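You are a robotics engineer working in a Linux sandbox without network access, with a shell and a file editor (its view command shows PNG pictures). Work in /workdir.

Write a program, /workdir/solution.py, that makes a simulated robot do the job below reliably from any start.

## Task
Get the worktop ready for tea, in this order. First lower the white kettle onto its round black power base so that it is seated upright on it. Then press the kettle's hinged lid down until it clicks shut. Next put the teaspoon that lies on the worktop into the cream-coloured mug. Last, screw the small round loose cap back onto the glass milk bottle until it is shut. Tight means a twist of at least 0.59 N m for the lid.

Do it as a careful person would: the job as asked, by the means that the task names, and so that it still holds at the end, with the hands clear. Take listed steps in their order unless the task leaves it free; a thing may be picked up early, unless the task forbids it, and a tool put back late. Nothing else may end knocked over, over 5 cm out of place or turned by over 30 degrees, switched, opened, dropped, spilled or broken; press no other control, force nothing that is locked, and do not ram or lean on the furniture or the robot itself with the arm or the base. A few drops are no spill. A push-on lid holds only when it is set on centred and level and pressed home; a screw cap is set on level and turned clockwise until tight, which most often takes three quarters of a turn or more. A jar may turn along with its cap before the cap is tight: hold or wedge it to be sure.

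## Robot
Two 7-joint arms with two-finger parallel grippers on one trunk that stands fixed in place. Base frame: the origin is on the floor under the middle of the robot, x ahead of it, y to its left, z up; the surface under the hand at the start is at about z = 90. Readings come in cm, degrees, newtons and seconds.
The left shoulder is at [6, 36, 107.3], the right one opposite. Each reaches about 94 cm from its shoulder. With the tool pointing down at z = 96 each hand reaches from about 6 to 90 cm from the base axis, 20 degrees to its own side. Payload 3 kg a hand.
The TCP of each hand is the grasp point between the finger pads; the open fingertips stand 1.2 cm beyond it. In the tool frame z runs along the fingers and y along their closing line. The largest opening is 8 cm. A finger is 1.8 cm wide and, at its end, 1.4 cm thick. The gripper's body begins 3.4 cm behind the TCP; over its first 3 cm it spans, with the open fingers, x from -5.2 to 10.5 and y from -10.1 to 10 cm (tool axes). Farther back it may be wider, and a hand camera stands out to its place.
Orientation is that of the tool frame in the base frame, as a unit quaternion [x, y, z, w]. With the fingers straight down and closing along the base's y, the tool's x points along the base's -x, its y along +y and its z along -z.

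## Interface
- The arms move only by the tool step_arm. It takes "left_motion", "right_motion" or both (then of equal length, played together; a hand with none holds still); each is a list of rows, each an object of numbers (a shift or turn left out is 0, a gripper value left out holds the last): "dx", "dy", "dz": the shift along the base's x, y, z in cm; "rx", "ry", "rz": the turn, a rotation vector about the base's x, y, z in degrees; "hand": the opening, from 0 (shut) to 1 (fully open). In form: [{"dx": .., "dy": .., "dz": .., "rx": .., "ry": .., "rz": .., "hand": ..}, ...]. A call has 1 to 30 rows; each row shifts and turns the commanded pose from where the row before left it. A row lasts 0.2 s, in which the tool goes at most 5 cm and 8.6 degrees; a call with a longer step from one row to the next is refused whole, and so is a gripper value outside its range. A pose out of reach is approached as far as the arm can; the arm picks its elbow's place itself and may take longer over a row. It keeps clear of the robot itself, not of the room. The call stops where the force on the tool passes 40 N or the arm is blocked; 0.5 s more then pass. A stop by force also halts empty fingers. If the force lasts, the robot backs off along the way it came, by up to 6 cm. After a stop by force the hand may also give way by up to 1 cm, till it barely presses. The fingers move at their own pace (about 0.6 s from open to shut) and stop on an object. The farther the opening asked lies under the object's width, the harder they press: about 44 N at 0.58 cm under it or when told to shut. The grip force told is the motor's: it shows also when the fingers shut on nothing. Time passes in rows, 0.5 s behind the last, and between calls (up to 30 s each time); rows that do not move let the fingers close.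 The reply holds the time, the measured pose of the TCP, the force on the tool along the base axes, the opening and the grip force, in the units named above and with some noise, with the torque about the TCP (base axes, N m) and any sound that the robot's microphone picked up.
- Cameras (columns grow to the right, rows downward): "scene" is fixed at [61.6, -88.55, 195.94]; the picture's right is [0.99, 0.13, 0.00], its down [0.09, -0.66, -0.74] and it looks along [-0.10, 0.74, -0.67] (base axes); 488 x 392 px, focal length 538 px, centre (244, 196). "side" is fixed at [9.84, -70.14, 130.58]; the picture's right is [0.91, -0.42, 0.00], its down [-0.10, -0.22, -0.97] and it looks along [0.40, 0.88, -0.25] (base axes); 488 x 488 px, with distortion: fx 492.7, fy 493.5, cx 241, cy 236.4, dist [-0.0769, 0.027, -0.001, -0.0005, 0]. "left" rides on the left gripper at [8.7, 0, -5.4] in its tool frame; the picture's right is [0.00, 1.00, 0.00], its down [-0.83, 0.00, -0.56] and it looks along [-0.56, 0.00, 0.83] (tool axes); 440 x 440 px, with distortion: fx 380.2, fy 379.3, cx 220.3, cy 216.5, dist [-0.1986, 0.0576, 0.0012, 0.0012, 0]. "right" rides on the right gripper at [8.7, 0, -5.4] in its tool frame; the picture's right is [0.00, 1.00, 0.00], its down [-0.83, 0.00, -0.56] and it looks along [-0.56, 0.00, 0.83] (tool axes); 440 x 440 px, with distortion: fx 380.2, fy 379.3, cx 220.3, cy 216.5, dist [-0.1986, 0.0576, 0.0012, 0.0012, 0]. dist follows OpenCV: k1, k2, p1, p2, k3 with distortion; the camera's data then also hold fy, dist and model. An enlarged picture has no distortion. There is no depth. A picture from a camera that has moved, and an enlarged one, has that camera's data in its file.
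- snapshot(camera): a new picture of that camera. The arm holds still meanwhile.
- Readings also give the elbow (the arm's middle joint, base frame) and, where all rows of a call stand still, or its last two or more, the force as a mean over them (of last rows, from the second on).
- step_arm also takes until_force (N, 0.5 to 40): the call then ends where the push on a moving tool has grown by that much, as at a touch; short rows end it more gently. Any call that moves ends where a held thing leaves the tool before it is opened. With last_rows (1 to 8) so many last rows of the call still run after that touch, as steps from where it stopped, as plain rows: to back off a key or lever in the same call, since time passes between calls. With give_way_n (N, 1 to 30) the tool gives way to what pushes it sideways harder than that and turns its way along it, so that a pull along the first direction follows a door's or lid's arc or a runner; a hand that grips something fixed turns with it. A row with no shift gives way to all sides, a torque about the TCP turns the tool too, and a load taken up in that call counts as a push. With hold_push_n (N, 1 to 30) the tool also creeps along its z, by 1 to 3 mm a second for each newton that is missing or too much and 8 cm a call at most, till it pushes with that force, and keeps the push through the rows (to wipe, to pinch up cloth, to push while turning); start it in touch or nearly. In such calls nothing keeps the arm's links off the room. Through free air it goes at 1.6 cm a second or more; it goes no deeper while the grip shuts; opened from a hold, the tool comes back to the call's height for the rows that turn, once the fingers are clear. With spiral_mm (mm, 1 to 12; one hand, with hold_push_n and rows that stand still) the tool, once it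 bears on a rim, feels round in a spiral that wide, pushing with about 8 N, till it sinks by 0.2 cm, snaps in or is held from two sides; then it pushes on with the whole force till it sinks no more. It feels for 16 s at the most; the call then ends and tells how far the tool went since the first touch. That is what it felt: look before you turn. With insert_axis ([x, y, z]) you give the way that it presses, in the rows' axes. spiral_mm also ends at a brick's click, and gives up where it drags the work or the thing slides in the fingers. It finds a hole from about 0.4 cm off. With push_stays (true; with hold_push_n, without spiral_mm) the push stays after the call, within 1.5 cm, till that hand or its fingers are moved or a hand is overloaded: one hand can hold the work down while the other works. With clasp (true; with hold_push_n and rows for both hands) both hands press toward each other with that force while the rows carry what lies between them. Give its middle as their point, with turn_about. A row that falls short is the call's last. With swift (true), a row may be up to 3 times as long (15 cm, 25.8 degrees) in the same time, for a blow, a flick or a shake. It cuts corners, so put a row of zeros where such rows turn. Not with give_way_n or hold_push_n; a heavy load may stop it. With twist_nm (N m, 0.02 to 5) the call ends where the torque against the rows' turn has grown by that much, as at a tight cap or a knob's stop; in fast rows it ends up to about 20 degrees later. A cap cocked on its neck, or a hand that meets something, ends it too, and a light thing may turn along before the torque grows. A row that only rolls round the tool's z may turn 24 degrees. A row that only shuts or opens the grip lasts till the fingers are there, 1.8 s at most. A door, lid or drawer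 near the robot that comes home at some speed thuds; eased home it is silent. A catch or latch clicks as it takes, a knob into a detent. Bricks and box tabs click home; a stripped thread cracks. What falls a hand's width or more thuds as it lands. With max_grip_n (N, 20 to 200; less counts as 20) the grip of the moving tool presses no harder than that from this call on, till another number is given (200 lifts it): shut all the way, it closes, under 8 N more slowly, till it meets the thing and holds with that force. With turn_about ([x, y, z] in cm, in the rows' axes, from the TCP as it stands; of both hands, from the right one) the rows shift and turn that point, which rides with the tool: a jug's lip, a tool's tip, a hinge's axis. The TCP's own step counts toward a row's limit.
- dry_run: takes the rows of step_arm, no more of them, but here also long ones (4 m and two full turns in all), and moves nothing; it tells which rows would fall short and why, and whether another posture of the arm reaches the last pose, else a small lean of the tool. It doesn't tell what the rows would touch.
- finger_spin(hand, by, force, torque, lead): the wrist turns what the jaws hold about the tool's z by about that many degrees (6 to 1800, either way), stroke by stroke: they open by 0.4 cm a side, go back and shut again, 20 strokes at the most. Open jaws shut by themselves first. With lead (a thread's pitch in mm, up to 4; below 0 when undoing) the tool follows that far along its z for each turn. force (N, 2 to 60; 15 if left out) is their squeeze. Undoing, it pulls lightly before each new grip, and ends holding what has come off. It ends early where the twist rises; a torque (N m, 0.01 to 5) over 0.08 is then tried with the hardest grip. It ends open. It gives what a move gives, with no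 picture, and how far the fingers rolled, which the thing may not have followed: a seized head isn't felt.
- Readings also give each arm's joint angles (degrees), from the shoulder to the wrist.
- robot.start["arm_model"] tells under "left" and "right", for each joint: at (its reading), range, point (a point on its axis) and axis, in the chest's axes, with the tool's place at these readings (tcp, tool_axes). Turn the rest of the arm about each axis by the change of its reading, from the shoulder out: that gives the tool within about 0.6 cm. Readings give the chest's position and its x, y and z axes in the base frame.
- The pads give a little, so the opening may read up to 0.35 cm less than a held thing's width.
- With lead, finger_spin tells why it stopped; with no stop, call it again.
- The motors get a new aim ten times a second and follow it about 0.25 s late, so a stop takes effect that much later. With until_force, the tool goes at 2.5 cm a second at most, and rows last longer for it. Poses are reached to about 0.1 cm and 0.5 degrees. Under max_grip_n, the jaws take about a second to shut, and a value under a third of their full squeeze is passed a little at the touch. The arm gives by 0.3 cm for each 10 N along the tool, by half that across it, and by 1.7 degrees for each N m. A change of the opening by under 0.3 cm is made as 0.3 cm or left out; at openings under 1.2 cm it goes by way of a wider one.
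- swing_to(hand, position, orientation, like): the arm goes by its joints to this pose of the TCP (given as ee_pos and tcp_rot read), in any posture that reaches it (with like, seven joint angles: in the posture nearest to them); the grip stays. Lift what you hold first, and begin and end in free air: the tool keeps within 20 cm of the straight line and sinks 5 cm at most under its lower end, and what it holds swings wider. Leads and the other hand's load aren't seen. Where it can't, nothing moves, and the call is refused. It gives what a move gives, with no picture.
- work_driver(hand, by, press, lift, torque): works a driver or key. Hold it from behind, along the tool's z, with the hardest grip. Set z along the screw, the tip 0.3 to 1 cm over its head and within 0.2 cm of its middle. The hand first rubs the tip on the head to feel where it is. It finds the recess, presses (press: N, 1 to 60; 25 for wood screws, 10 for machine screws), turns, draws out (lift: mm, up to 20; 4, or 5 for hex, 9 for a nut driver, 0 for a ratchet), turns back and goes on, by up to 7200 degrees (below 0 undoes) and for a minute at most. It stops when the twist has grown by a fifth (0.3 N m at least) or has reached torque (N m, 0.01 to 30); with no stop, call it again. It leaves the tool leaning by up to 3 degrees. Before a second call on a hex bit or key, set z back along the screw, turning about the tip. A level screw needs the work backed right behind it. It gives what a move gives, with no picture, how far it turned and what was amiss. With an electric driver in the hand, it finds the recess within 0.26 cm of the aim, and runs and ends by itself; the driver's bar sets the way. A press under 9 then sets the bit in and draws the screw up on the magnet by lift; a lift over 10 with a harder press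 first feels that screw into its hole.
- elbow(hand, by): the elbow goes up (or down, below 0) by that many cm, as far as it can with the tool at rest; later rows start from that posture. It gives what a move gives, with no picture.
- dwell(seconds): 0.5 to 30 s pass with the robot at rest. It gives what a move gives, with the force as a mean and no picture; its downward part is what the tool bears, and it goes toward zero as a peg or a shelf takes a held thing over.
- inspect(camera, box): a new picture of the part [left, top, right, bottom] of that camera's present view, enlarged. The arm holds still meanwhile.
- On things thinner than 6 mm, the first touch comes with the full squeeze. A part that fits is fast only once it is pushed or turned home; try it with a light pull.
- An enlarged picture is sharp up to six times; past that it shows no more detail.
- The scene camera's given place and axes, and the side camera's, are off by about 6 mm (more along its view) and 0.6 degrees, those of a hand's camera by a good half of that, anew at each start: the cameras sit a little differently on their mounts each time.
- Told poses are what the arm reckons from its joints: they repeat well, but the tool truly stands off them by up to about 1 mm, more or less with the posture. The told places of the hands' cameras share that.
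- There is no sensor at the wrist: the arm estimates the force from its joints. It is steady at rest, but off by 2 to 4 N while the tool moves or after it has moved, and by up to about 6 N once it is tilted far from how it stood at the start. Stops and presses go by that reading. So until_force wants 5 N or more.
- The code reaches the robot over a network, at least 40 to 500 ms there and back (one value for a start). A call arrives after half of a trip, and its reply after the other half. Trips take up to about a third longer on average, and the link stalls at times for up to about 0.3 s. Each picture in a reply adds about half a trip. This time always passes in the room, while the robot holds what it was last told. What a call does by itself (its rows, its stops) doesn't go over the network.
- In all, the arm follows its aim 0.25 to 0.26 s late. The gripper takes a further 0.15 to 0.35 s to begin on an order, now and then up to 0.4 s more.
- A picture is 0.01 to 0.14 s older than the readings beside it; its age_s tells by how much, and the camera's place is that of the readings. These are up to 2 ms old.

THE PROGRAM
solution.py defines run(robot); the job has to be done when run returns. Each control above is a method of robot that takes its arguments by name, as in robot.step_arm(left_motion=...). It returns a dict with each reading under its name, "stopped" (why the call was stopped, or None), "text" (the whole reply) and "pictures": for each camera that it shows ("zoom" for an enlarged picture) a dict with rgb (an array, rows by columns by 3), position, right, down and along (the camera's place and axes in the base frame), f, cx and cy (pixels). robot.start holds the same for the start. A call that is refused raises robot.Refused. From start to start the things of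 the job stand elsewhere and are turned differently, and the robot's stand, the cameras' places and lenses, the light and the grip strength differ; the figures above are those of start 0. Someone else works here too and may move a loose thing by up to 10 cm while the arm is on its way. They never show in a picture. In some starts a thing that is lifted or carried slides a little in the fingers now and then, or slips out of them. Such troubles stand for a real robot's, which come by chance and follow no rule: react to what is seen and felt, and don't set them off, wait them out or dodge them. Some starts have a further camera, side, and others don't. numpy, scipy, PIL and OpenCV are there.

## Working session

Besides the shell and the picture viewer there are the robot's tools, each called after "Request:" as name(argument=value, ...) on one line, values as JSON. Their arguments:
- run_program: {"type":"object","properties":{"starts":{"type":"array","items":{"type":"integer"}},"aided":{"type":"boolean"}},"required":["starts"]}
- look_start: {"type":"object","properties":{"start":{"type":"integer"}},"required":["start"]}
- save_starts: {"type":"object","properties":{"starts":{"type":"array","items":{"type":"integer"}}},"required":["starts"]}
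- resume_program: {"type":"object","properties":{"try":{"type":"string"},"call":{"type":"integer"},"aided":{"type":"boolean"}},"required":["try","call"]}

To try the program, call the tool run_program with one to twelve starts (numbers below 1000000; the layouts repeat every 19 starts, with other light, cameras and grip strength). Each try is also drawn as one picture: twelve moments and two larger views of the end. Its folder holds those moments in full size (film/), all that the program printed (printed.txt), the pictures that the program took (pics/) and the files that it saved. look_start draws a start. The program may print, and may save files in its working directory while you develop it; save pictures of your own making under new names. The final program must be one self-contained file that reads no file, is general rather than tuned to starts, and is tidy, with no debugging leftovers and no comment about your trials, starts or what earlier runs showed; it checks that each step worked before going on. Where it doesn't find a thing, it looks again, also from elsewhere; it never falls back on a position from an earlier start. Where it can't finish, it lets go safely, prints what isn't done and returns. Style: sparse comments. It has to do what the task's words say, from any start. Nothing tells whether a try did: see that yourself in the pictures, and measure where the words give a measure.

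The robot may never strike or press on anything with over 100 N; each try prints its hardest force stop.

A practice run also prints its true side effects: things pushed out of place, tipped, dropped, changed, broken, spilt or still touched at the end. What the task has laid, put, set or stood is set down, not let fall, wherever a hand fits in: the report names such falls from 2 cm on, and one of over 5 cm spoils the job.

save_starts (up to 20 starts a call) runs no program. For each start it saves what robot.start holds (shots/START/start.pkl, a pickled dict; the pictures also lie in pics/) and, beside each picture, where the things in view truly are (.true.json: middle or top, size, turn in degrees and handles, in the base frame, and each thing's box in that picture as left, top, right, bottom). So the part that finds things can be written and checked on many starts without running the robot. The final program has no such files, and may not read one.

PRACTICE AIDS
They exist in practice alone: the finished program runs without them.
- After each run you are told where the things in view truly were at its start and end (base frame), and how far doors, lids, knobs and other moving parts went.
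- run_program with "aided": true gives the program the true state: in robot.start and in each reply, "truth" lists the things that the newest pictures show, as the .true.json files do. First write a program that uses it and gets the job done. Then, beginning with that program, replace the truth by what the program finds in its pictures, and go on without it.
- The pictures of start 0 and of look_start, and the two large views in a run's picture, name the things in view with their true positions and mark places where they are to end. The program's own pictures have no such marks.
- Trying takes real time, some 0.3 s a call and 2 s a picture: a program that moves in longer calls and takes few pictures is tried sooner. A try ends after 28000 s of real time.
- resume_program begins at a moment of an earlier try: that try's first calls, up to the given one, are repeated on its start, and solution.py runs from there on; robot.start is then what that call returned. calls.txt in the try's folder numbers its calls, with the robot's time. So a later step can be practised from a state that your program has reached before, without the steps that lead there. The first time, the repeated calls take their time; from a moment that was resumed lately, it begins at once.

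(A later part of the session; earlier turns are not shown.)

View /workdir/viz/a.png

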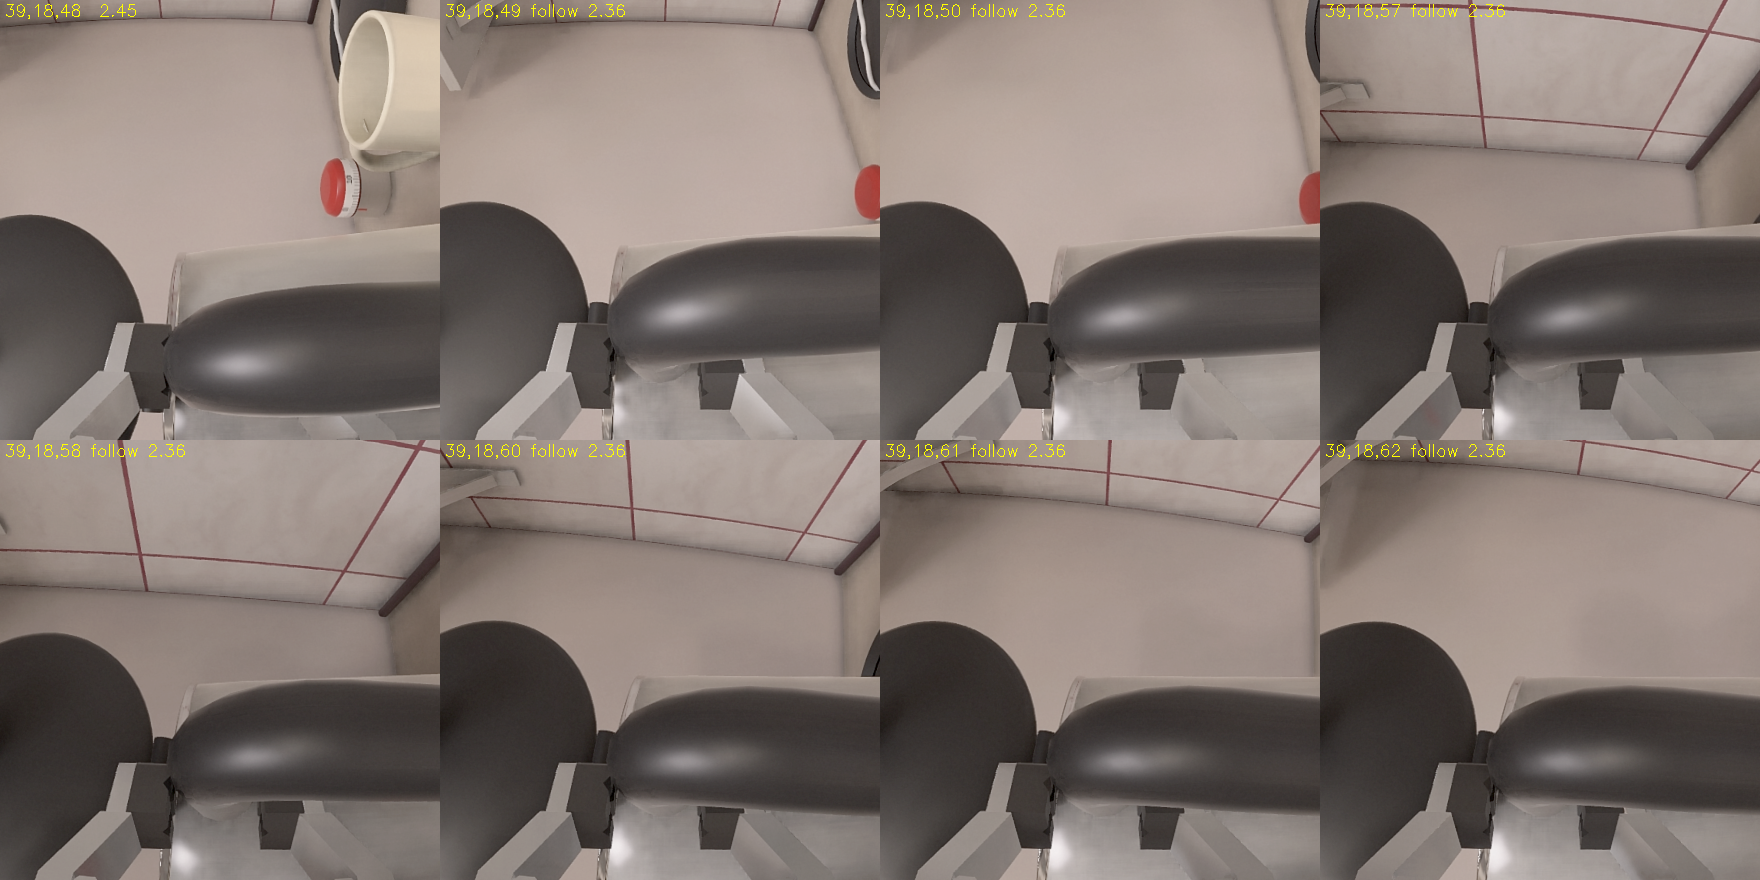

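```bash
cd /workdir && ls && wc -l src/* && cat src/h_carry.py
```

```text
exp
extra
old
pics
runs
shots
solution.py
src
start0
tools
viz
  161 src/a_head.py
  267 src/b_arm.py
  100 src/c_rig.py
  131 src/d_picture.py
  162 src/e_things.py
  217 src/f_find.py
  140 src/g_kitchen.py
  229 src/h_carry.py
  473 src/i_job.py
 1880 total


# ---------------------------------------------------------------- picking up and carrying

# Tool poses in the thing's frame, the opening to come with, the range of widths that mean a hold,
# and whether the hand's camera has the thing in full view.
Grasp = namedtuple("Grasp", "poses opening widths watched", defaults=[False])
Carry = namedtuple("Carry", "grasp track posture score")
LIFTS, ASKEW = (1.3, 3.7, 7.8, 11.0), 0.9
WEIGHTS = {"kettle": 10.8, "bottle": 4.0}


def by_handle(n):
    """Over and under the straight top of the handle, short of the bend that would make the kettle nod."""
    skew = RNG.choice([-1, 1], n) * draw(52, 75, n)
    bar = frame(xyz(9.6 - 0.9 / np.sin(np.radians(np.abs(skew))), 0, 17.98), turn(LEFT, -1))
    poses = bar @ backed(tool_pose((0, 0, 0), 180 + skew, 90, RNG.choice([-90, 90], n)), 0.3)
    return Grasp(poses, 4.6, (1.9, 3.1), True)


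def by_rim(n):
    side = RNG.choice([-1, 1], n)
    poses = tool_pose(xyz(0, 6.05 * side, 17.9), 0, draw(-5, 30, n), RNG.choice([0, 180], n))
    return Grasp(frame(place(poses), turn(AHEAD, 5 * side) @ poses[:, :3, :3]), 4.0, (0.1, 1.0))


def by_neck(n):
    return Grasp(tool_pose((0, 0, 16), draw(0, 360, n), draw(35, 75, n), RNG.choice([0, 180], n)), 7.0, (3.2, 4.9))


def either_way(swing):
    """Turns of nearly a half circle may go the other way round."""
    swing = wrap(swing)
    return swing - 360 * np.sign(swing) * (np.abs(swing) > draw(110, 250, len(swing)))


def rebased(track, start):
    """The track, bent a little so that it begins at the pose start."""
    part = np.r_[1, np.linspace(1, 0, len(track) - 3), 0, 0]
    return upright(place(track) + np.outer(part, place(start) - place(track[0])),
                   yaw_of(track) + part * wrap(yaw_of(start) - yaw_of(track[0])))


class Load:
    """A standing thing that a hand has just gripped. If its kind is given, the hand's camera keeps watch on it."""

    def __init__(self, rig, hand, name, pose, kind=None):
        self.rig, self.hand, self.name, self.width = rig, hand, name, rig.opening(hand)
        self.imprint = kind and Imprint(rig.snapshot(hand), kind, pose)
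        self.held = self.first = inv(pose) @ rig.pose(hand)

    def pose(self):
        return self.rig.pose(self.hand) @ inv(self.held)

    def upright_at(self, height):
        return upright(level(place(self.pose()), height), yaw_of(self.pose()))

    def is_fast(self):
        """Allows for what the thing has slipped in the fingers; tells whether that is little."""
        if self.imprint:
            pose, share = self.imprint.follow(self.rig.snapshot(self.hand), self.pose(), place(self.held))
            if share < 0.55:
                return False
            if norm(place(pose) - place(self.pose())) > 0.4:
                self.held = inv(pose) @ self.rig.pose(self.hand)
        return abs(self.rig.opening(self.hand) - self.width) < 0.3 and norm(turn_between(self.first, self.held)) < 8

    def take(self, poses):
        """Takes the thing through the poses and to the last one, even if it slips; tells whether it is still fast."""
        self.rig.move(self.hand, poses @ self.held, 1.5, 5.0, ease=2)
        fast = self.is_fast()
        if norm(place(self.pose()) - place(poses[-1])) > 0.4:
            self.rig.move(self.hand, poses[-1] @ self.held, 0.5, 2.0)
        return fast


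class Porter(Kitchen):
    """Takes hold of things, and carries the upright ones low over the worktop."""

    def __init__(self, rig):
        super().__init__(rig)
        self.origins = {}

    def room_around(self, name, poses):
        """The gap that a thing at each of the poses would have to all else."""
        shell = self.kinds[name].solid.shell
        return (distance_to(self.fixed(name), apply(poses, shell[:, :3])) - shell[:, 3]).min(-1)

    def tracks(self, name, start, goal, swing, entry=0.0):
        """Ways for a thing: up, over on a curve while it turns by swing, down at the entry's offset, to the goal."""
        n, part = len(swing), np.linspace(0, 1, 12)
        a, b, c = (np.broadcast_to(point, (n, 3))[:, None] for point in (place(start), goal + entry, goal))
        arch = 4 * part * (1 - part)
        bow = arch * (RNG.normal(0, 0.18, (n, 1)) + RNG.normal(0, 0.15, (n, 1)) * (1 - 2 * part))
        way = level(a + part[:, None] * (b - a) + bow[..., None] * np.cross(UP, b - a), TOP)
        lead = RNG.normal(0, 15 + 0.15 * np.abs(swing)) * self.kinds[name].turns
        yaws = yaw_of(start)[..., None] + swing[:, None] * part + lead[:, None] * arch
        shell = self.kinds[name].solid.shell
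        foot = shell[shell[:, 2] < 3]
        points, lifts = apply(upright(way, yaws), foot[:, :3]), np.full(yaws.shape, LIFTS[0])
        for tried, higher in zip([0, *LIFTS[1:]], LIFTS[1:]):
            gaps = distance_to(self.placed(name), points + tried * UP) - foot[:, 3]
            lifts[ndimage.binary_dilation(gaps.min(-1) < 0.9, [[1, 1, 1]])] = higher
        way[..., 2] += np.maximum(lifts, RNG.choice(LIFTS, (n, 1), p=[0.55, 0.15, 0.15, 0.15]))
        return upright(np.concatenate([a, way, b, c], 1), np.pad(yaws, ((0, 0), (1, 2)), "edge"))

    def carries(self, hand, name, grasp, track, merit=0.0):
        """Ranks the ways of carrying a thing, one for each pair of a grasp pose and a track."""
        held = track @ grasp.poses[:, None]
        paths = np.concatenate([chain(backed(held[:, 0], 9), (held[:, 0], 3))[:, :-1], held,
                                blend(held[:, -1], backed(held[:, -1], 8), 3)], 1)
        poses, solid = np.pad(track, ((0, 0), (3, 3), (0, 0), (0, 0)), "edge"), self.kinds[name].solid
        space = self.space(hand, name, opening=grasp.opening)
        index = space.passable(paths, Task(solid, poses))[:1500]
        gap = self.room_around(name, track[index, 1:-2])
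        inset = self.inset(track[index])
        fine = ((gap.min(1) > np.minimum(0.8, gap[:, [0, -1]].min(1).clip(0.1) - 0.3))
                & (inset.min(1) > np.minimum(5, inset[:, [0, -1]].min(1) - 0.5)))
        index, gap = index[fine], gap[fine]
        merit = (np.broadcast_to(merit, len(track))[index] + 0.3 * np.minimum(gap, 3).mean(1)
                 + np.minimum(gap.min(1), 1.5) - 2.0 * (place(track)[index, 1:-2, 2].mean(1) - TOP))
        return [Carry(grasp._replace(poses=grasp.poses[index[k]]), track[index[k]], posture, score)
                for k, posture, score in space.sift(paths[index], Task(solid, poses[index]), merit, tries=1500)]

    def has_hold(self, hand, grasp):
        return grasp.widths[0] <= self.rig.opening(hand) <= grasp.widths[1]

    def check_hold(self, hand, name, grasp):
        if not self.has_hold(hand, grasp):
            raise Trouble(f"the {hand} hand does not hold the {name}")

    def set_down(self, hand, name, tool):
        """Lowers the hand at the tool pose until it bears; tells how far above that pose this was."""
        self.rig.glide(hand, lifted(tool, -1.0), 0.2, until_force=max(5.0, WEIGHTS.get(name, 0) + 2.5))
        return place(self.rig.pose(hand))[2] - place(tool)[2]

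    def stand(self, load, pose):
        """Sets a load down; one that hangs askew is left to right itself between loosened fingers."""
        rig, hand, tool = self.rig, load.hand, pose @ load.held
        if self.set_down(hand, load.name, tool) > ASKEW:
            rig.grip(hand, rig.opening(hand) + 0.8)
            rig.glide(hand, tool, 0.2, until_force=12)
        else:
            rig.glide(hand, lifted(rig.pose(hand), np.clip(place(tool)[2] - place(rig.pose(hand))[2], -0.5, -0.1)), 0.1)

    @contextmanager
    def gripping(self, hand, name, grasp):
        """Closes in on a standing thing, looking as it goes, and grips it; in the end lets go and backs away."""
        rig, waiting, depth = self.rig, self.rig.pose(hand), None
        try:
            for distances in ([6, 4], [2, 0]):
                tool = self.confirm(name, rig.snapshot(hand)) @ grasp.poses
                rig.move(hand, np.array([backed(tool, distance) for distance in distances]), until_force=8)
            depth = 8
            rig.grip(hand, 0)
            self.check_hold(hand, name, grasp)
            yield
        finally:
            rig.grip(hand, grasp.opening)
            rig.glide(hand, backed(rig.pose(hand), depth) if depth else waiting, 1.5, ease=3)

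    def carry(self, hand, name, plans, land=None):
        """Carries a thing in short legs; if it slips or is held up, it is stood on the last free spot of its way."""
        if not plans:
            raise Trouble(f"there is no way to carry the {name}")
        self.rig.grip(hand, plans[0].grasp.opening)
        grasp, track, *_ = self.reach(hand, plans)
        with self.gripping(hand, name, grasp):
            track = rebased(track, self.at[name])
            self.origins.setdefault(name, track[0])
            load = Load(self.rig, hand, name, track[0], self.kinds[name] if grasp.watched else None)
            way, retreat = np.concatenate([track[1:2], resample(track[1:-2], 1.8, 8)]), [track[1], track[0]]
            try:
                for leg in np.split(way, range(1, len(way), 3)):
                    fast, end = load.take(leg), leg[-1]
                    retreat = [end, lifted(end, -LIFTS[0])] if place(end)[2] < TOP + 1.4 else [end, *retreat]
                    if not fast:
                        raise Trouble(f"the {name} slid in the fingers")
                land(load, *track[-2:]) if land else self.stand(load, track[-1])
                self.note(name, load.upright_at(place(track[-1])[2]))
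            except Trouble:
                with suppress(Trouble):
                    for pose in retreat[:-1]:
                        self.check_hold(hand, name, grasp)
                        load.take(pose[None])
                self.note(name, load.upright_at(place(retreat[-1])[2]))
                if self.has_hold(hand, grasp):
                    self.stand(load, self.at[name])
                raise

    def rise(self, hand):
        """Takes the hand straight up to the height at which it last waited; tells whether it got there."""
        tool = self.rig.pose(hand)
        return not self.rig.glide(hand, lifted(tool, max(0.1, self.waited[hand] - place(tool)[2])), 1.0, until_force=8)

    def bring(self, hand, name, held, plans):
        """Takes a small thing to a plan's posture, not over the basin or off the worktop; gives that plan."""
        if not self.rise(hand):
            raise Trouble(f"the {name} does not come free")
        shell = self.kinds[name].solid.shell
        pits = [(self.room, BRINK)] + [(pose, OVER_BASIN) for other, pose in self.at.items() if other == "basin"]
        return self.reach(hand, plans, self.space(hand).laden(np.c_[apply(inv(held), shell[:, :3]), shell[:, 3]], pits))

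    @contextmanager
    def holding(self, hand, name, grasp, plans):
        """Grips a small flat thing and gives the tool's pose in its frame; after trouble it is laid down again."""
        rig = self.rig
        rig.grip(hand, grasp.opening)
        plan = self.reach(hand, plans)
        pose, held = self.confirm(name, rig.snapshot(hand)), grasp.poses[plan.index]
        tool = pose @ held
        try:
            rig.move(hand, np.array([lifted(tool, 7), lifted(tool, 0.8)]), until_force=8)
            self.set_down(hand, name, tool)
            rig.move(hand, lifted(rig.pose(hand), 0.12))
            rig.grip(hand, 0)
            self.check_hold(hand, name, grasp)
            del self.at[name]
            yield inv(pose) @ rig.pose(hand)
        except Trouble:
            if self.has_hold(hand, grasp):
                with suppress(Trouble):
                    self.bring(hand, name, held, [plan])
                    self.note(name, pose)
                here = rig.pose(hand)
                rig.glide(hand, lifted(here, place(tool)[2] - 0.5 - place(here)[2]), 0.3, until_force=5)
            rig.grip(hand, grasp.opening)
            self.rise(hand)
            raise
```

```bash
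cd /workdir && cat src/i_job.py
```

```text
# ---------------------------------------------------------------- the job

SEAT, CAP_REST, CAP_HOLD, TIGHT = 1.7, 18.4, 1.35, 0.59
SPOON_OPENING, SPOON_WIDTHS = 3.0, (0.08, 1.4)
CAP_OPENING, CAP_WIDTHS = 5.6, (3.9, 4.6)
BASE_ROOM = Solid(cylinders=[(0, 0, 24, 0, 3.5)])
MUG_ROOM = Solid(cylinders=[*KINDS["mug"].solid.cylinders, (0, 0, 4.8, 0, 6)], balls=KINDS["mug"].solid.balls)
CAPPING_ROOM = Solid(cylinders=[*KINDS["bottle"].solid.cylinders,
                                (0, 0, 5, 18.8, 23), (0, 0, 12, 22.5, 34), (0, 0, 8, 34, 60)])
Capping = namedtuple("Capping", "holder grasp plan move score")


def spoon_grips(along, lean, skew=0, roll=180):
    """Tool poses in the spoon's frame, with the fingertips just over the worktop."""
    height = 0.1 + 1.2 * np.cos(np.radians(lean)) + 0.9 * np.abs(np.sin(np.radians(lean)))
    return tool_pose(xyz(along, 0, height), skew, lean, roll)


class Tea(Porter):
    """The steps of the job; each may be begun anew after trouble."""

    def finger_ways(self, hand, name, solid, tips, azimuths, merit=0.0):
        """Paths that take the shut fingers' tips through rows of points at a thing; with their plans."""
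        axes = tool_pose((0, 0, 0), azimuths, draw(15, 78, len(tips)), draw(0, 360, len(tips)))
        paths, space = backed(frame(tips, axes[:, None, :3, :3]), 1.0), self.space(hand, name, opening=0)
        return paths, space.sift(paths, Task(solid, self.at[name]), merit, 2000, thrift=0.02)

    # ------------------------------------------------------------ kettle

    def base_drags(self, hand, cord, n=20000):
        """Ways of dragging the base nearer with the fingertips, at best from behind the cord and till it tightens."""
        pose, base, plug = self.at["base"], place(self.at["base"]), apply(self.room, level(PLUG))
        spots, shoulder = base + draw(0, 6, (n, 1)) * heading(draw(0, 360, n)), self.rig.arms[hand].shoulder
        cord = level(cord, TOP)
        gaps = spacing(spots, cord)
        behind = norm(spots - shoulder) > norm(cord - shoulder)[gaps.argmin(1)]
        spans = np.where(behind, norm(cord - plug).max() - 1, norm(base - plug)) - draw(0, 3, n)
        ways = plug + spans[:, None] * heading(bearing(base - plug) + draw(-30, 30, n)) - base
        gain, room = norm(base - shoulder) - norm(base + ways - shoulder), self.room_around("base", shifted(pose, ways))
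        fine = (gaps.min(1) > 2) & (room > 1.5) & (gain > 4)
        tips = (spots[:, None] + ways[:, None] * np.c_[[0, 0, 0, 0.3, 0.6, 1, 1]] + xyz(0, 0, [10, 6, 2.4, 2.4, 2.4, 2.4, 10]))
        merit = spans + 0.5 * np.minimum(room, 4) + 0.5 * np.minimum(gain, 8) - 0.2 * norm(ways)
        azimuths = bearing(base - shoulder) + draw(-50, 50, fine.sum())
        return self.finger_ways(hand, "base", BASE_ROOM, tips[fine], azimuths, merit[fine])

    def drag_base(self, cord):
        """Drags the base away from its plug, so that the cord pulls it round and swings off its top."""
        rig, hand = self.rig, self.hands_for(place(self.at["base"]))[0]
        paths, plans = self.base_drags(hand, cord)
        if not plans:
            self.carry(hand, "kettle", self.turnings(hand, 19))
            self.locate_kettle()
            paths, plans = self.base_drags(hand, cord)
        rig.grip(hand, 0)
        path = paths[self.reach(hand, plans).index]
        try:
            if rig.glide(hand, lifted(path[2], -1.5), 0.3, until_force=8):
                rig.move(hand, shifted(rig.pose(hand), place(path[5]) - place(path[2])), 0.5)
        finally:
            self.rise(hand)

    def entries(self, n):
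        """Offsets from the base's middle at which the kettle can come down clear of a cord that crosses it."""
        if "cord" not in self.at:
            return np.zeros((n, 3))
        offsets = draw(2.5, 12, (3000, 1)) * heading(draw(0, 360, 3000))
        cord = level(self.kinds["cord"].solid.balls[:, :3] - place(self.at["base"]))
        return np.resize(offsets[spacing(offsets, cord).min(1) > 9.3], (n, 3))

    def seatings(self, hand, stands, n=3000):
        """Ways of carrying the kettle onto its base; stands(yaws) gives where it starts for each final yaw."""
        seat, grasp = place(self.at["base"]) + SEAT * UP, by_handle(1500)
        ends = upright(seat, yaw_of(self.room) + 180 + draw(-110, 110, 1500))[:, None]
        tools = (ends @ grasp.poses[:, None])[:, 0]
        plans = self.space(hand, "kettle", opening=grasp.opening).sift(
            chain(backed(tools, 8), (tools, 2)), Task(self.kinds["kettle"].solid, ends))
        if not plans:
            raise Trouble("the kettle's base is out of reach")
        index = RNG.choice([plan.index for plan in plans], n)
        yaws = yaw_of(ends[index, 0])
        starts = stands(yaws)
        swing, entries = either_way(yaws - yaw_of(starts)), self.entries(n)
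        track, merit = self.tracks("kettle", starts, seat, swing, entries), -0.004 * np.abs(swing) - norm(entries)
        return self.carries(hand, "kettle", grasp._replace(poses=grasp.poses[index]), track, merit)

    def turnings(self, hand, aside=0.0, n=1500):
        """Ways of standing the kettle ready to be carried by its handle, so far aside from the arm's way to the base."""
        kettle = self.at["kettle"]
        lane = level(np.linspace(self.rig.arms[hand].shoulder, place(self.at["base"])), TOP)

        def free(poses):
            return ((self.room_around("kettle", poses) > 2.5) & (self.inset(poses) > 9)
                    & (spacing(place(poses).reshape(-1, 3), lane).min(1) > aside))

        def stands(yaws):
            shifts = level(RNG.normal(0, 7 + 0.3 * aside, (4 + int(aside), len(yaws), 3)))
            poses = upright(place(kettle) + shifts, yaws + RNG.normal(0, 50, len(yaws)))
            return poses[np.argmax([free(row) for row in poses], 0), np.arange(len(yaws))]

        onward = list(itertools.islice((plan for plan in self.seatings(hand, stands) if free(plan.track[0])), 30))
        if not onward:
            return []
        goals = np.resize([plan.track[0] for plan in onward], (n, 4, 4))
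        swing = either_way(yaw_of(goals) - yaw_of(kettle))
        track = self.tracks("kettle", kettle, place(goals), swing)
        merit = np.resize([plan.score for plan in onward], n) - 0.008 * np.abs(swing)
        return (self.carries(hand, "kettle", by_handle(n), track, merit)
                or self.carries(hand, "kettle", by_rim(n), track, merit))

    def feel_for_seat(self, load, entry, seat):
        """Lowers the kettle onto its base; where it bears early, it makes sure that the rim beside is higher still."""
        hand = load.hand

        def probe(pose):
            self.rig.move(hand, np.array([lifted(load.pose(), 1.2), lifted(pose, 2.0)]) @ load.held, 0.5, ease=1)
            return self.set_down(hand, "kettle", pose @ load.held)

        height = self.set_down(hand, "kettle", entry @ load.held)
        if "cord" in self.at:
            way = place(seat) - place(entry)
            self.rig.move(hand, lifted(np.array([entry, shifted(seat, 0.6 * unit(way))]), height + 0.4) @ load.held, 0.3)
            load.take(lifted(seat, height + 0.4)[None])
            height = self.set_down(hand, "kettle", seat @ load.held)
        if 0.15 < height < ASKEW:
            if probe(shifted(seat, 3 * unit(level(self.rig.arms[hand].shoulder - place(seat))))) < height + 0.25:
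                raise Trouble("the base's recess is not to be felt")
            height = probe(seat)
        if not -0.8 < height < ASKEW:
            raise Trouble("the kettle does not meet its base")
        self.rig.move(hand, lifted(self.rig.pose(hand), -0.15))

    def locate_base(self):
        """Finds the base anew; gives the points at which its cord crosses it."""
        self.locate("base")
        return cord_over(self.sights["base"][-1], self.at["base"], self.room)

    def clear_base(self):
        """Gets the cord off the middle of the base, and notes as an obstacle what is left of it over the edge."""
        cord = self.locate_base()
        for _ in range(3):
            if (norm(level(cord - place(self.at["base"]))) < 4).sum() > 2:
                self.drag_base(cord)
                cord = self.locate_base()
        if len(cord) > 2:
            self.kinds["cord"] = Kind(Solid(balls=[(x, y, TOP + z, 0.6) for x, y, _ in cord for z in (3, 4.7)]), *[None] * 4)
            self.note("cord", frame())

    def locate_kettle(self):
        if self.rig.clicks:
            self.kinds["kettle"] = kettle_kind(0)
        self.locate("kettle")

    def seat_kettle(self):
        self.at.pop("cord", None)
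        self.survey()
        self.locate_kettle()
        if "base" not in self.stowed:
            self.clear_base()
        hand = self.hands_for(place(self.at["base"]))[0]
        plans = self.seatings(hand, lambda _: self.at["kettle"])
        if not plans:
            self.carry(hand, "kettle", self.turnings(hand))
            self.locate_kettle()
            plans = self.seatings(hand, lambda _: self.at["kettle"])
        self.carry(hand, "kettle", plans, self.feel_for_seat)
        self.at.pop("cord", None)
        self.stowed |= {"kettle", "base"}
        self.locate_kettle()
        if norm(level(place(self.at["kettle"]) - place(self.at["base"]))) > 1.5:
            raise Trouble("the kettle is not seated on its base")

    # ------------------------------------------------------------ lid

    def lid_pushes(self, hand, n=800):
        kettle = self.at["kettle"]
        tips = np.tile(apply(kettle, polyline([(13, 0, 28.6), (4, 0, 28.6)], 3)), (n, 1, 1))
        return self.finger_ways(hand, "kettle", kettle_kind(55).solid, tips, yaw_of(kettle) + draw(80, 280, n))

    def lid_presses(self, hand, n=1500):
        """Presses on the knob or, where that is out of reach, on the lid beside it."""
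        spots = xyz(draw(-3, 2.5, n), RNG.choice([-3.6, 3.6], n), 20.4)
        spots[::3] = apply(lid_frame(0), KNOB)
        tips, merit = apply(self.at["kettle"], spots[:, None] + xyz(0, 0, [5, 2.5, 0])), spots[:, 2] - 0.3 * spots[:, 0]
        return self.finger_ways(hand, "kettle", kettle_kind(0).solid, tips, draw(0, 360, n), merit)

    def shut_lid(self):
        rig, hand, shut = self.rig, self.hands_for(place(self.at["kettle"]))[0], kettle_kind(0)
        rig.grip(hand, 0)
        if self.kinds["kettle"] is KINDS["kettle"]:
            paths, plans = self.lid_pushes(hand)
            path = paths[self.reach(hand, plans).index]
            rig.glide(hand, path, 0.5, until_force=7)
            rig.move(hand, path[0])
            if marked([self.look_at("kettle", 24)], shut.marks, self.at["kettle"], self.room) < 0.5:
                raise Trouble("the kettle's lid is still up")
            self.kinds["kettle"] = shut
        paths, plans = self.lid_presses(hand)
        path = paths[self.reach(hand, plans).index]
        pressed = rig.glide(hand, lifted(path[-1], -1), 0.3, until_force=7 if rig.clicks else 20)
        rig.move(hand, path[0])
        if not pressed:
            raise Trouble("the kettle's lid is not to be felt")

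    # ------------------------------------------------------------ spoon

    def spoon_picks(self, hand, spoons, grips, merit=0.0):
        paths = chain(lifted(spoons @ grips, 11), (spoons @ grips, 3))
        task = Task(KINDS["spoon"].solid, spoons[..., None, :, :])
        return self.space(hand, "spoon", opening=SPOON_OPENING).sift(paths, task, merit)

    def spoon_drops(self, hand, held, posture=None, n=200):
        """Paths that stand the spoon in the mug, bowl first, and then leave it; with their plans."""
        azimuth = draw(0, 360, n)
        tips = frame(place(self.at["mug"]) + 1.2 * heading(azimuth) + 0.6 * UP,
                     turn(UP, azimuth) @ turn(LEFT, draw(70, 82, n)))
        tools = tips @ frame(-SPOON_TIP) @ held
        paths = chain(lifted(tools, 12), (tools, 4), (lifted(backed(tools, 4), 5), 2))
        space = self.space(hand, "spoon", "mug", opening=SPOON_OPENING, posture=posture)
        return paths, space.sift(paths, Task(MUG_ROOM, self.at["mug"]), thrift=0.015)

    def plan_spoon(self, n=600):
        """The hand, its grasp and its plans for picking the spoon up so that it can go into the mug."""
        along, lean = draw(-5, -3, n), draw(0, 45, n)
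        grasp = Grasp(spoon_grips(along, lean), SPOON_OPENING, SPOON_WIDTHS)
        merit, options = -0.03 * np.abs(lean - 25) - 0.4 * np.abs(along + 3.6), []
        self.park(*HANDS)
        for hand in HANDS:
            for pick in self.spoon_picks(hand, self.at["spoon"], grasp.poses, merit)[:40:4]:
                drops = self.spoon_drops(hand, grasp.poses[pick.index], pick.posture)[1]
                options += [(pick.score + drop.score, hand, pick) for drop in drops[:1]]
        options.sort(key=lambda option: -option[0])
        return options and (options[0][1], grasp, [pick for _, hand, pick in options if hand == options[0][1]])

    def spoon_shifts(self, n=2000):
        """The hand and its plans for laying a hemmed-in spoon where it can be gripped well."""
        spoon = self.at["spoon"]
        goals = upright(place(spoon) + level(RNG.normal(0, 12, (n, 3))), draw(0, 360, n))
        goals = goals[(self.room_around("spoon", goals) > 4) & (self.inset(goals) > 10)]
        for hand in self.hands_for(place(spoon)):
            plans = self.spoon_picks(hand, goals, spoon_grips(-3.6, 25))[:40]
            if plans:
                ends, skew = np.resize(goals[[plan.index for plan in plans]], (n, 4, 4)), draw(-35, 35, n)
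                grips = lifted(spoon_grips(draw(-2, 1.5, n), draw(-55, 55, n), skew, RNG.choice([0, 180], n)), 0.2)
                track = self.tracks("spoon", spoon, place(ends), wrap(yaw_of(ends) - yaw_of(spoon) - skew))
                plans = self.carries(hand, "spoon", Grasp(grips, 4.0, SPOON_WIDTHS), track, -0.03 * np.abs(skew))
            if plans:
                return hand, plans
        raise Trouble("there is no way to take the spoon")

    def see_spoon(self, hand, held):
        """The tool's pose in the frame of the spoon that it holds, or None if the spoon's bowl does not show."""
        rig = self.rig
        held, score = spoon_in_hand(rig.snapshot(hand), rig.pose(hand), held, rig.opening(hand) < 0.35)
        return held if score > 0.17 else None

    def aim_spoon(self, hand, grasp, held):
        """Brings the spoon over the mug; gives the path that takes it in, and how it sits in the fingers."""
        for _ in range(4):
            paths, plans = self.spoon_drops(hand, held)
            path = paths[self.bring(hand, "spoon", held, plans).index]
            self.check_hold(hand, "spoon", grasp)
            planned, held = apply(path[4] @ inv(held), SPOON_TIP), self.see_spoon(hand, held)
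            if held is None:
                break
            miss = planned - apply(path[4] @ inv(held), SPOON_TIP)
            if norm(miss) < 0.9:
                return shifted(path, miss), held
        raise Trouble("the spoon does not sit well in the fingers")

    def insert_spoon(self):
        rig = self.rig
        self.locate("spoon")
        choice = self.plan_spoon()
        if not choice:
            hand, plans = self.spoon_shifts()
            self.carry(hand, "spoon", plans)
            self.locate("spoon")
            choice = self.plan_spoon()
        if not choice:
            raise Trouble("there is no way to get the spoon into the mug")
        hand, grasp, picks = choice
        with self.holding(hand, "spoon", grasp, picks) as held:
            path, held = self.aim_spoon(hand, grasp, held)
            rig.move(hand, np.array([path[0], lifted(path[4], 1.5)]), 1.0, until_force=6)
            if self.see_spoon(hand, held) is not None:
                raise Trouble("the spoon's bowl still shows, so it is not in the mug")
            if self.set_down(hand, "spoon", path[4]) < -0.9:
                raise Trouble("the mug's bottom is not to be felt")
            rig.grip(hand, SPOON_OPENING)
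            rig.move(hand, path[5:], 1.0, ease=2)

    def put_spoon(self):
        self.at.pop("spoon", None)
        self.survey()
        self.locate("mug")
        if "spoon" in self.at:
            self.kinds["mug"] = KINDS["mug"]
            self.insert_spoon()
        self.kinds["mug"] = mug_kind(True)
        if not any(spoon_in_mug(self.look_at("mug", distance), self.at["mug"]) > 0.27 for distance in (24, 20, 28)):
            raise Trouble("the spoon is not in the mug")
        self.stowed.add("spoon")

    # ------------------------------------------------------------ bottle

    def body_grips(self, hand, stands, merit):
        """Tool poses at which a hand holds the bottle's body at each of the stands, with their plans."""
        n = len(stands)
        tools = backed(tool_pose(place(lifted(stands, draw(5, 7.5, n))), draw(0, 360, n), draw(82, 91, n), 180), 0.6)
        space, task = self.space(hand, "bottle", opening=8), Task(CAPPING_ROOM, stands[:, None])
        return tools, space.sift(chain(backed(tools, 9), (tools, 3)), task, merit, 1500)

    def cap_picks(self, hand, stand, **setting):
        grasp = Grasp(tool_pose(CAP_HOLD * UP, np.arange(0, 360, 10.0)), 6.5, CAP_WIDTHS)
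        tools = self.at["cap"] @ grasp.poses
        space = self.space(hand, "cap", "bottle", opening=grasp.opening, extra=[(stand, KINDS["bottle"].solid)], **setting)
        return grasp, space.sift(chain(lifted(tools, 10), (tools, 3)), self.task("cap"), thrift=0.015)

    def twists(self, hand, stand, **setting):
        """Sweeps by which a hand can turn the cap clockwise after it has come down on the bottle, with their plans."""
        sweeps, rolls = (grid.ravel() for grid in np.meshgrid([310, 260, 160], np.arange(0, 360, 10.0)))
        heights = CAP_REST + CAP_HOLD + np.r_[5, 2.5, np.zeros(17)]
        turned = np.outer(sweeps, np.r_[0, 0, np.linspace(0, 1, 17)])
        paths = tool_pose(place(stand) + heights[:, None] * UP, rolls[:, None] - turned)
        space = self.space(hand, "bottle", "cap", opening=CAP_OPENING, **setting)
        return sweeps, space.sift(paths, merit=0.01 * sweeps, thrift=0.01)

    def bottle_moves(self, goal, leeway=0.0, n=500):
        """The hand and its plans for carrying the bottle to a point, or within some leeway of it."""
        misses = draw(0, leeway, n)
        goals = goal + misses[:, None] * heading(draw(0, 360, n))
        for hand in self.hands_for((place(self.at["bottle"]) + goal) / 2):
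            track = self.tracks("bottle", self.at["bottle"], goals, np.zeros(n))
            plans = self.carries(hand, "bottle", by_neck(n), track, -misses)
            if plans:
                break
        return hand, plans

    def cappings(self, n=1200):
        """Ways to cap the bottle: the hand that holds it, its grasp and plan, and how the bottle gets there."""
        bottle = self.at["bottle"]
        stands = upright(apply(self.room, xyz(draw(6 - DEPTH, -44, n), draw(-100, -20, n), 0)), yaw_of(bottle))
        stands = np.concatenate([stands[self.room_around("bottle", stands) > 3], np.tile(bottle, (80, 1, 1))])
        stands = stands[norm(place(stands) - place(self.at["cap"])) > 13]
        way, options = norm(place(stands) - place(bottle)), []
        for holder in HANDS:
            tools, plans = self.body_grips(holder, stands, 3.0 * (way < 0.1) - 0.03 * way)
            best = {plan.index: plan for plan in plans[::-1]}
            options += [(holder, plan, tools[plan.index]) for plan in best.values()]
        for holder, plan, tool in sorted(options, key=lambda option: -option[1].score)[:60]:
            stand, capper = stands[plan.index], partner(holder)
            beside = self.rig.arms[holder].solve(tool[None], plan.posture[None])[0][0]
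            twists = self.twists(capper, stand, beside=beside)[1]
            picks = twists and self.cap_picks(capper, stand, beside=beside, posture=twists[0].posture)[1]
            move = self.bottle_moves(place(stand)) if picks and way[plan.index] > 0.1 else None
            if picks and (not move or move[1]):
                score = plan.score + twists[0].score + picks[0].score + (move[1][0].score if move else 5)
                yield Capping(holder, Grasp(inv(stand) @ tool, 8, (6.5, 7.6)), plan, move, score)

    def screw(self, hand, sweep):
        """Turns the cap in strokes until the wrist feels it tight; tells the greatest twist that it took."""
        rig, twists = self.rig, []

        def strain(readings):
            return max(readings) - np.median(twists[:8]) if readings else 0.0

        for attempt in range(6):
            turned = strained = 0
            while turned < sweep and strained < 40 and strain(twists) < TIGHT + 0.25:
                easy = strain(twists[-3:]) < 0.3
                step = min(15 if easy else 5, sweep - turned)
                rig.roll(hand, -step, 5 if easy else 2.5, **({"hold_push_n": 6} if easy else {}))
                turned, strained = turned + step, strained + step * (not easy)
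                twists.append(rig.twist(hand))
            if attempt == 0 and turned < 160:
                rig.roll(hand, turned, 5)
                raise Trouble("the cap sits cocked on the neck")
            if strain(twists) > TIGHT + 0.15:
                break
            rig.grip(hand, CAP_OPENING)
            rig.roll(hand, turned, 8)
            rig.grip(hand, 0)
        return strain(twists)

    def cap_is_held(self, picture, cap):
        """Whether a picture shows the cap level at its pose in the fingers, or a little lower."""
        return max(likeness([picture], KINDS["cap"], lifted(cap, -sunk), []) for sunk in np.arange(0, 0.9, 0.1)) > SURE

    def screw_cap_on(self, hand):
        """Picks the cap up, sets it on the bottle and screws it down; tells the twist that it took."""
        rig, plans = self.rig, self.twists(hand, self.at["bottle"])[1]
        if not plans:
            raise Trouble("there is no way to turn the cap")
        grasp, plans = self.cap_picks(hand, self.at["bottle"], posture=plans[0].posture)
        with self.holding(hand, "cap", grasp, plans) as held:
            held = inv(fit([rig.snapshot(hand)], KINDS["cap"], rig.pose(hand) @ inv(held), [])) @ rig.pose(hand)
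            sweeps, plans = self.twists(hand, self.at["bottle"])
            sweep = sweeps[self.bring(hand, "cap", held, plans).index]
            picture, cap = rig.snapshot(hand), rig.pose(hand) @ inv(held)
            if not (self.has_hold(hand, grasp) and self.cap_is_held(picture, cap)):
                raise Trouble("the cap does not sit well in the fingers")
            tool = shifted(rig.pose(hand), place(self.confirm("bottle", picture)) + CAP_REST * UP - place(cap))
            rig.move(hand, np.array([lifted(tool, 4), lifted(tool, 2)]), 1.0, until_force=6)
            height = self.set_down(hand, "cap", tool)
            if not -0.6 < height < 1.0:
                raise Trouble("the cap does not meet the bottle's mouth")
            if height > 0.2:
                rig.grip(hand, 5.0)
                rig.move(hand, tool, 0.3, until_force=6)
                rig.grip(hand, 0)
            twist = self.screw(hand, sweep)
            rig.grip(hand, CAP_OPENING)
            self.rise(hand)
        return twist

    def cap_bottle(self):
        rig = self.rig
        self.survey()
        self.locate("cap")
        self.locate("bottle")
        self.park(*HANDS)
        cappings = list(itertools.islice(self.cappings(), 8))
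        if not cappings:
            raise Trouble("there is no place where the bottle can be capped")
        holder, grasp, plan, move, _ = max(cappings, key=lambda capping: capping.score)
        if move:
            self.carry(move[0], "bottle", move[1])
            self.park(partner(holder))
        rig.grip(holder, grasp.opening)
        self.reach(holder, [plan])
        with self.gripping(holder, "bottle", grasp):
            twist = self.screw_cap_on(partner(holder))
            self.kinds["bottle"] = bottle_kind(True)
            self.stowed.add("cap")
        if twist < TIGHT + 0.05:
            raise Trouble("the cap is not tight")

    def return_bottle(self):
        """Puts the bottle back where it was taken from, if it had to be moved."""
        if "bottle" in self.origins:
            self.survey()
            self.locate("bottle")
            home = place(self.origins["bottle"])
            if norm(place(self.at["bottle"]) - home) > 3:
                self.park(*HANDS)
                hand, plans = self.bottle_moves(home, 2.5)
                self.carry(hand, "bottle", plans)
                self.locate("bottle")

    def stand_clear(self):
        self.park(*HANDS)


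def achieved(step, attempts=8):
    for _ in range(attempts):
        try:
            step()
            return True
        except Trouble as trouble:
            print(f"{step.__name__}: {trouble}")
    return False


def run(robot):
    tea = Tea(Rig(robot))
    job = {"seat the kettle on its base": tea.seat_kettle, "shut the kettle's lid": tea.shut_lid,
           "put the teaspoon into the mug": tea.put_spoon, "screw the cap onto the bottle": tea.cap_bottle}
    tidying = {"put the bottle back": tea.return_bottle, "take the hands clear": tea.stand_clear}
    undone = list(itertools.dropwhile(lambda words: achieved(job[words]), job))
    undone += [words for words, step in tidying.items() if not achieved(step)]
    print("Not done: " + "; ".join(undone) if undone else "All done.")
```

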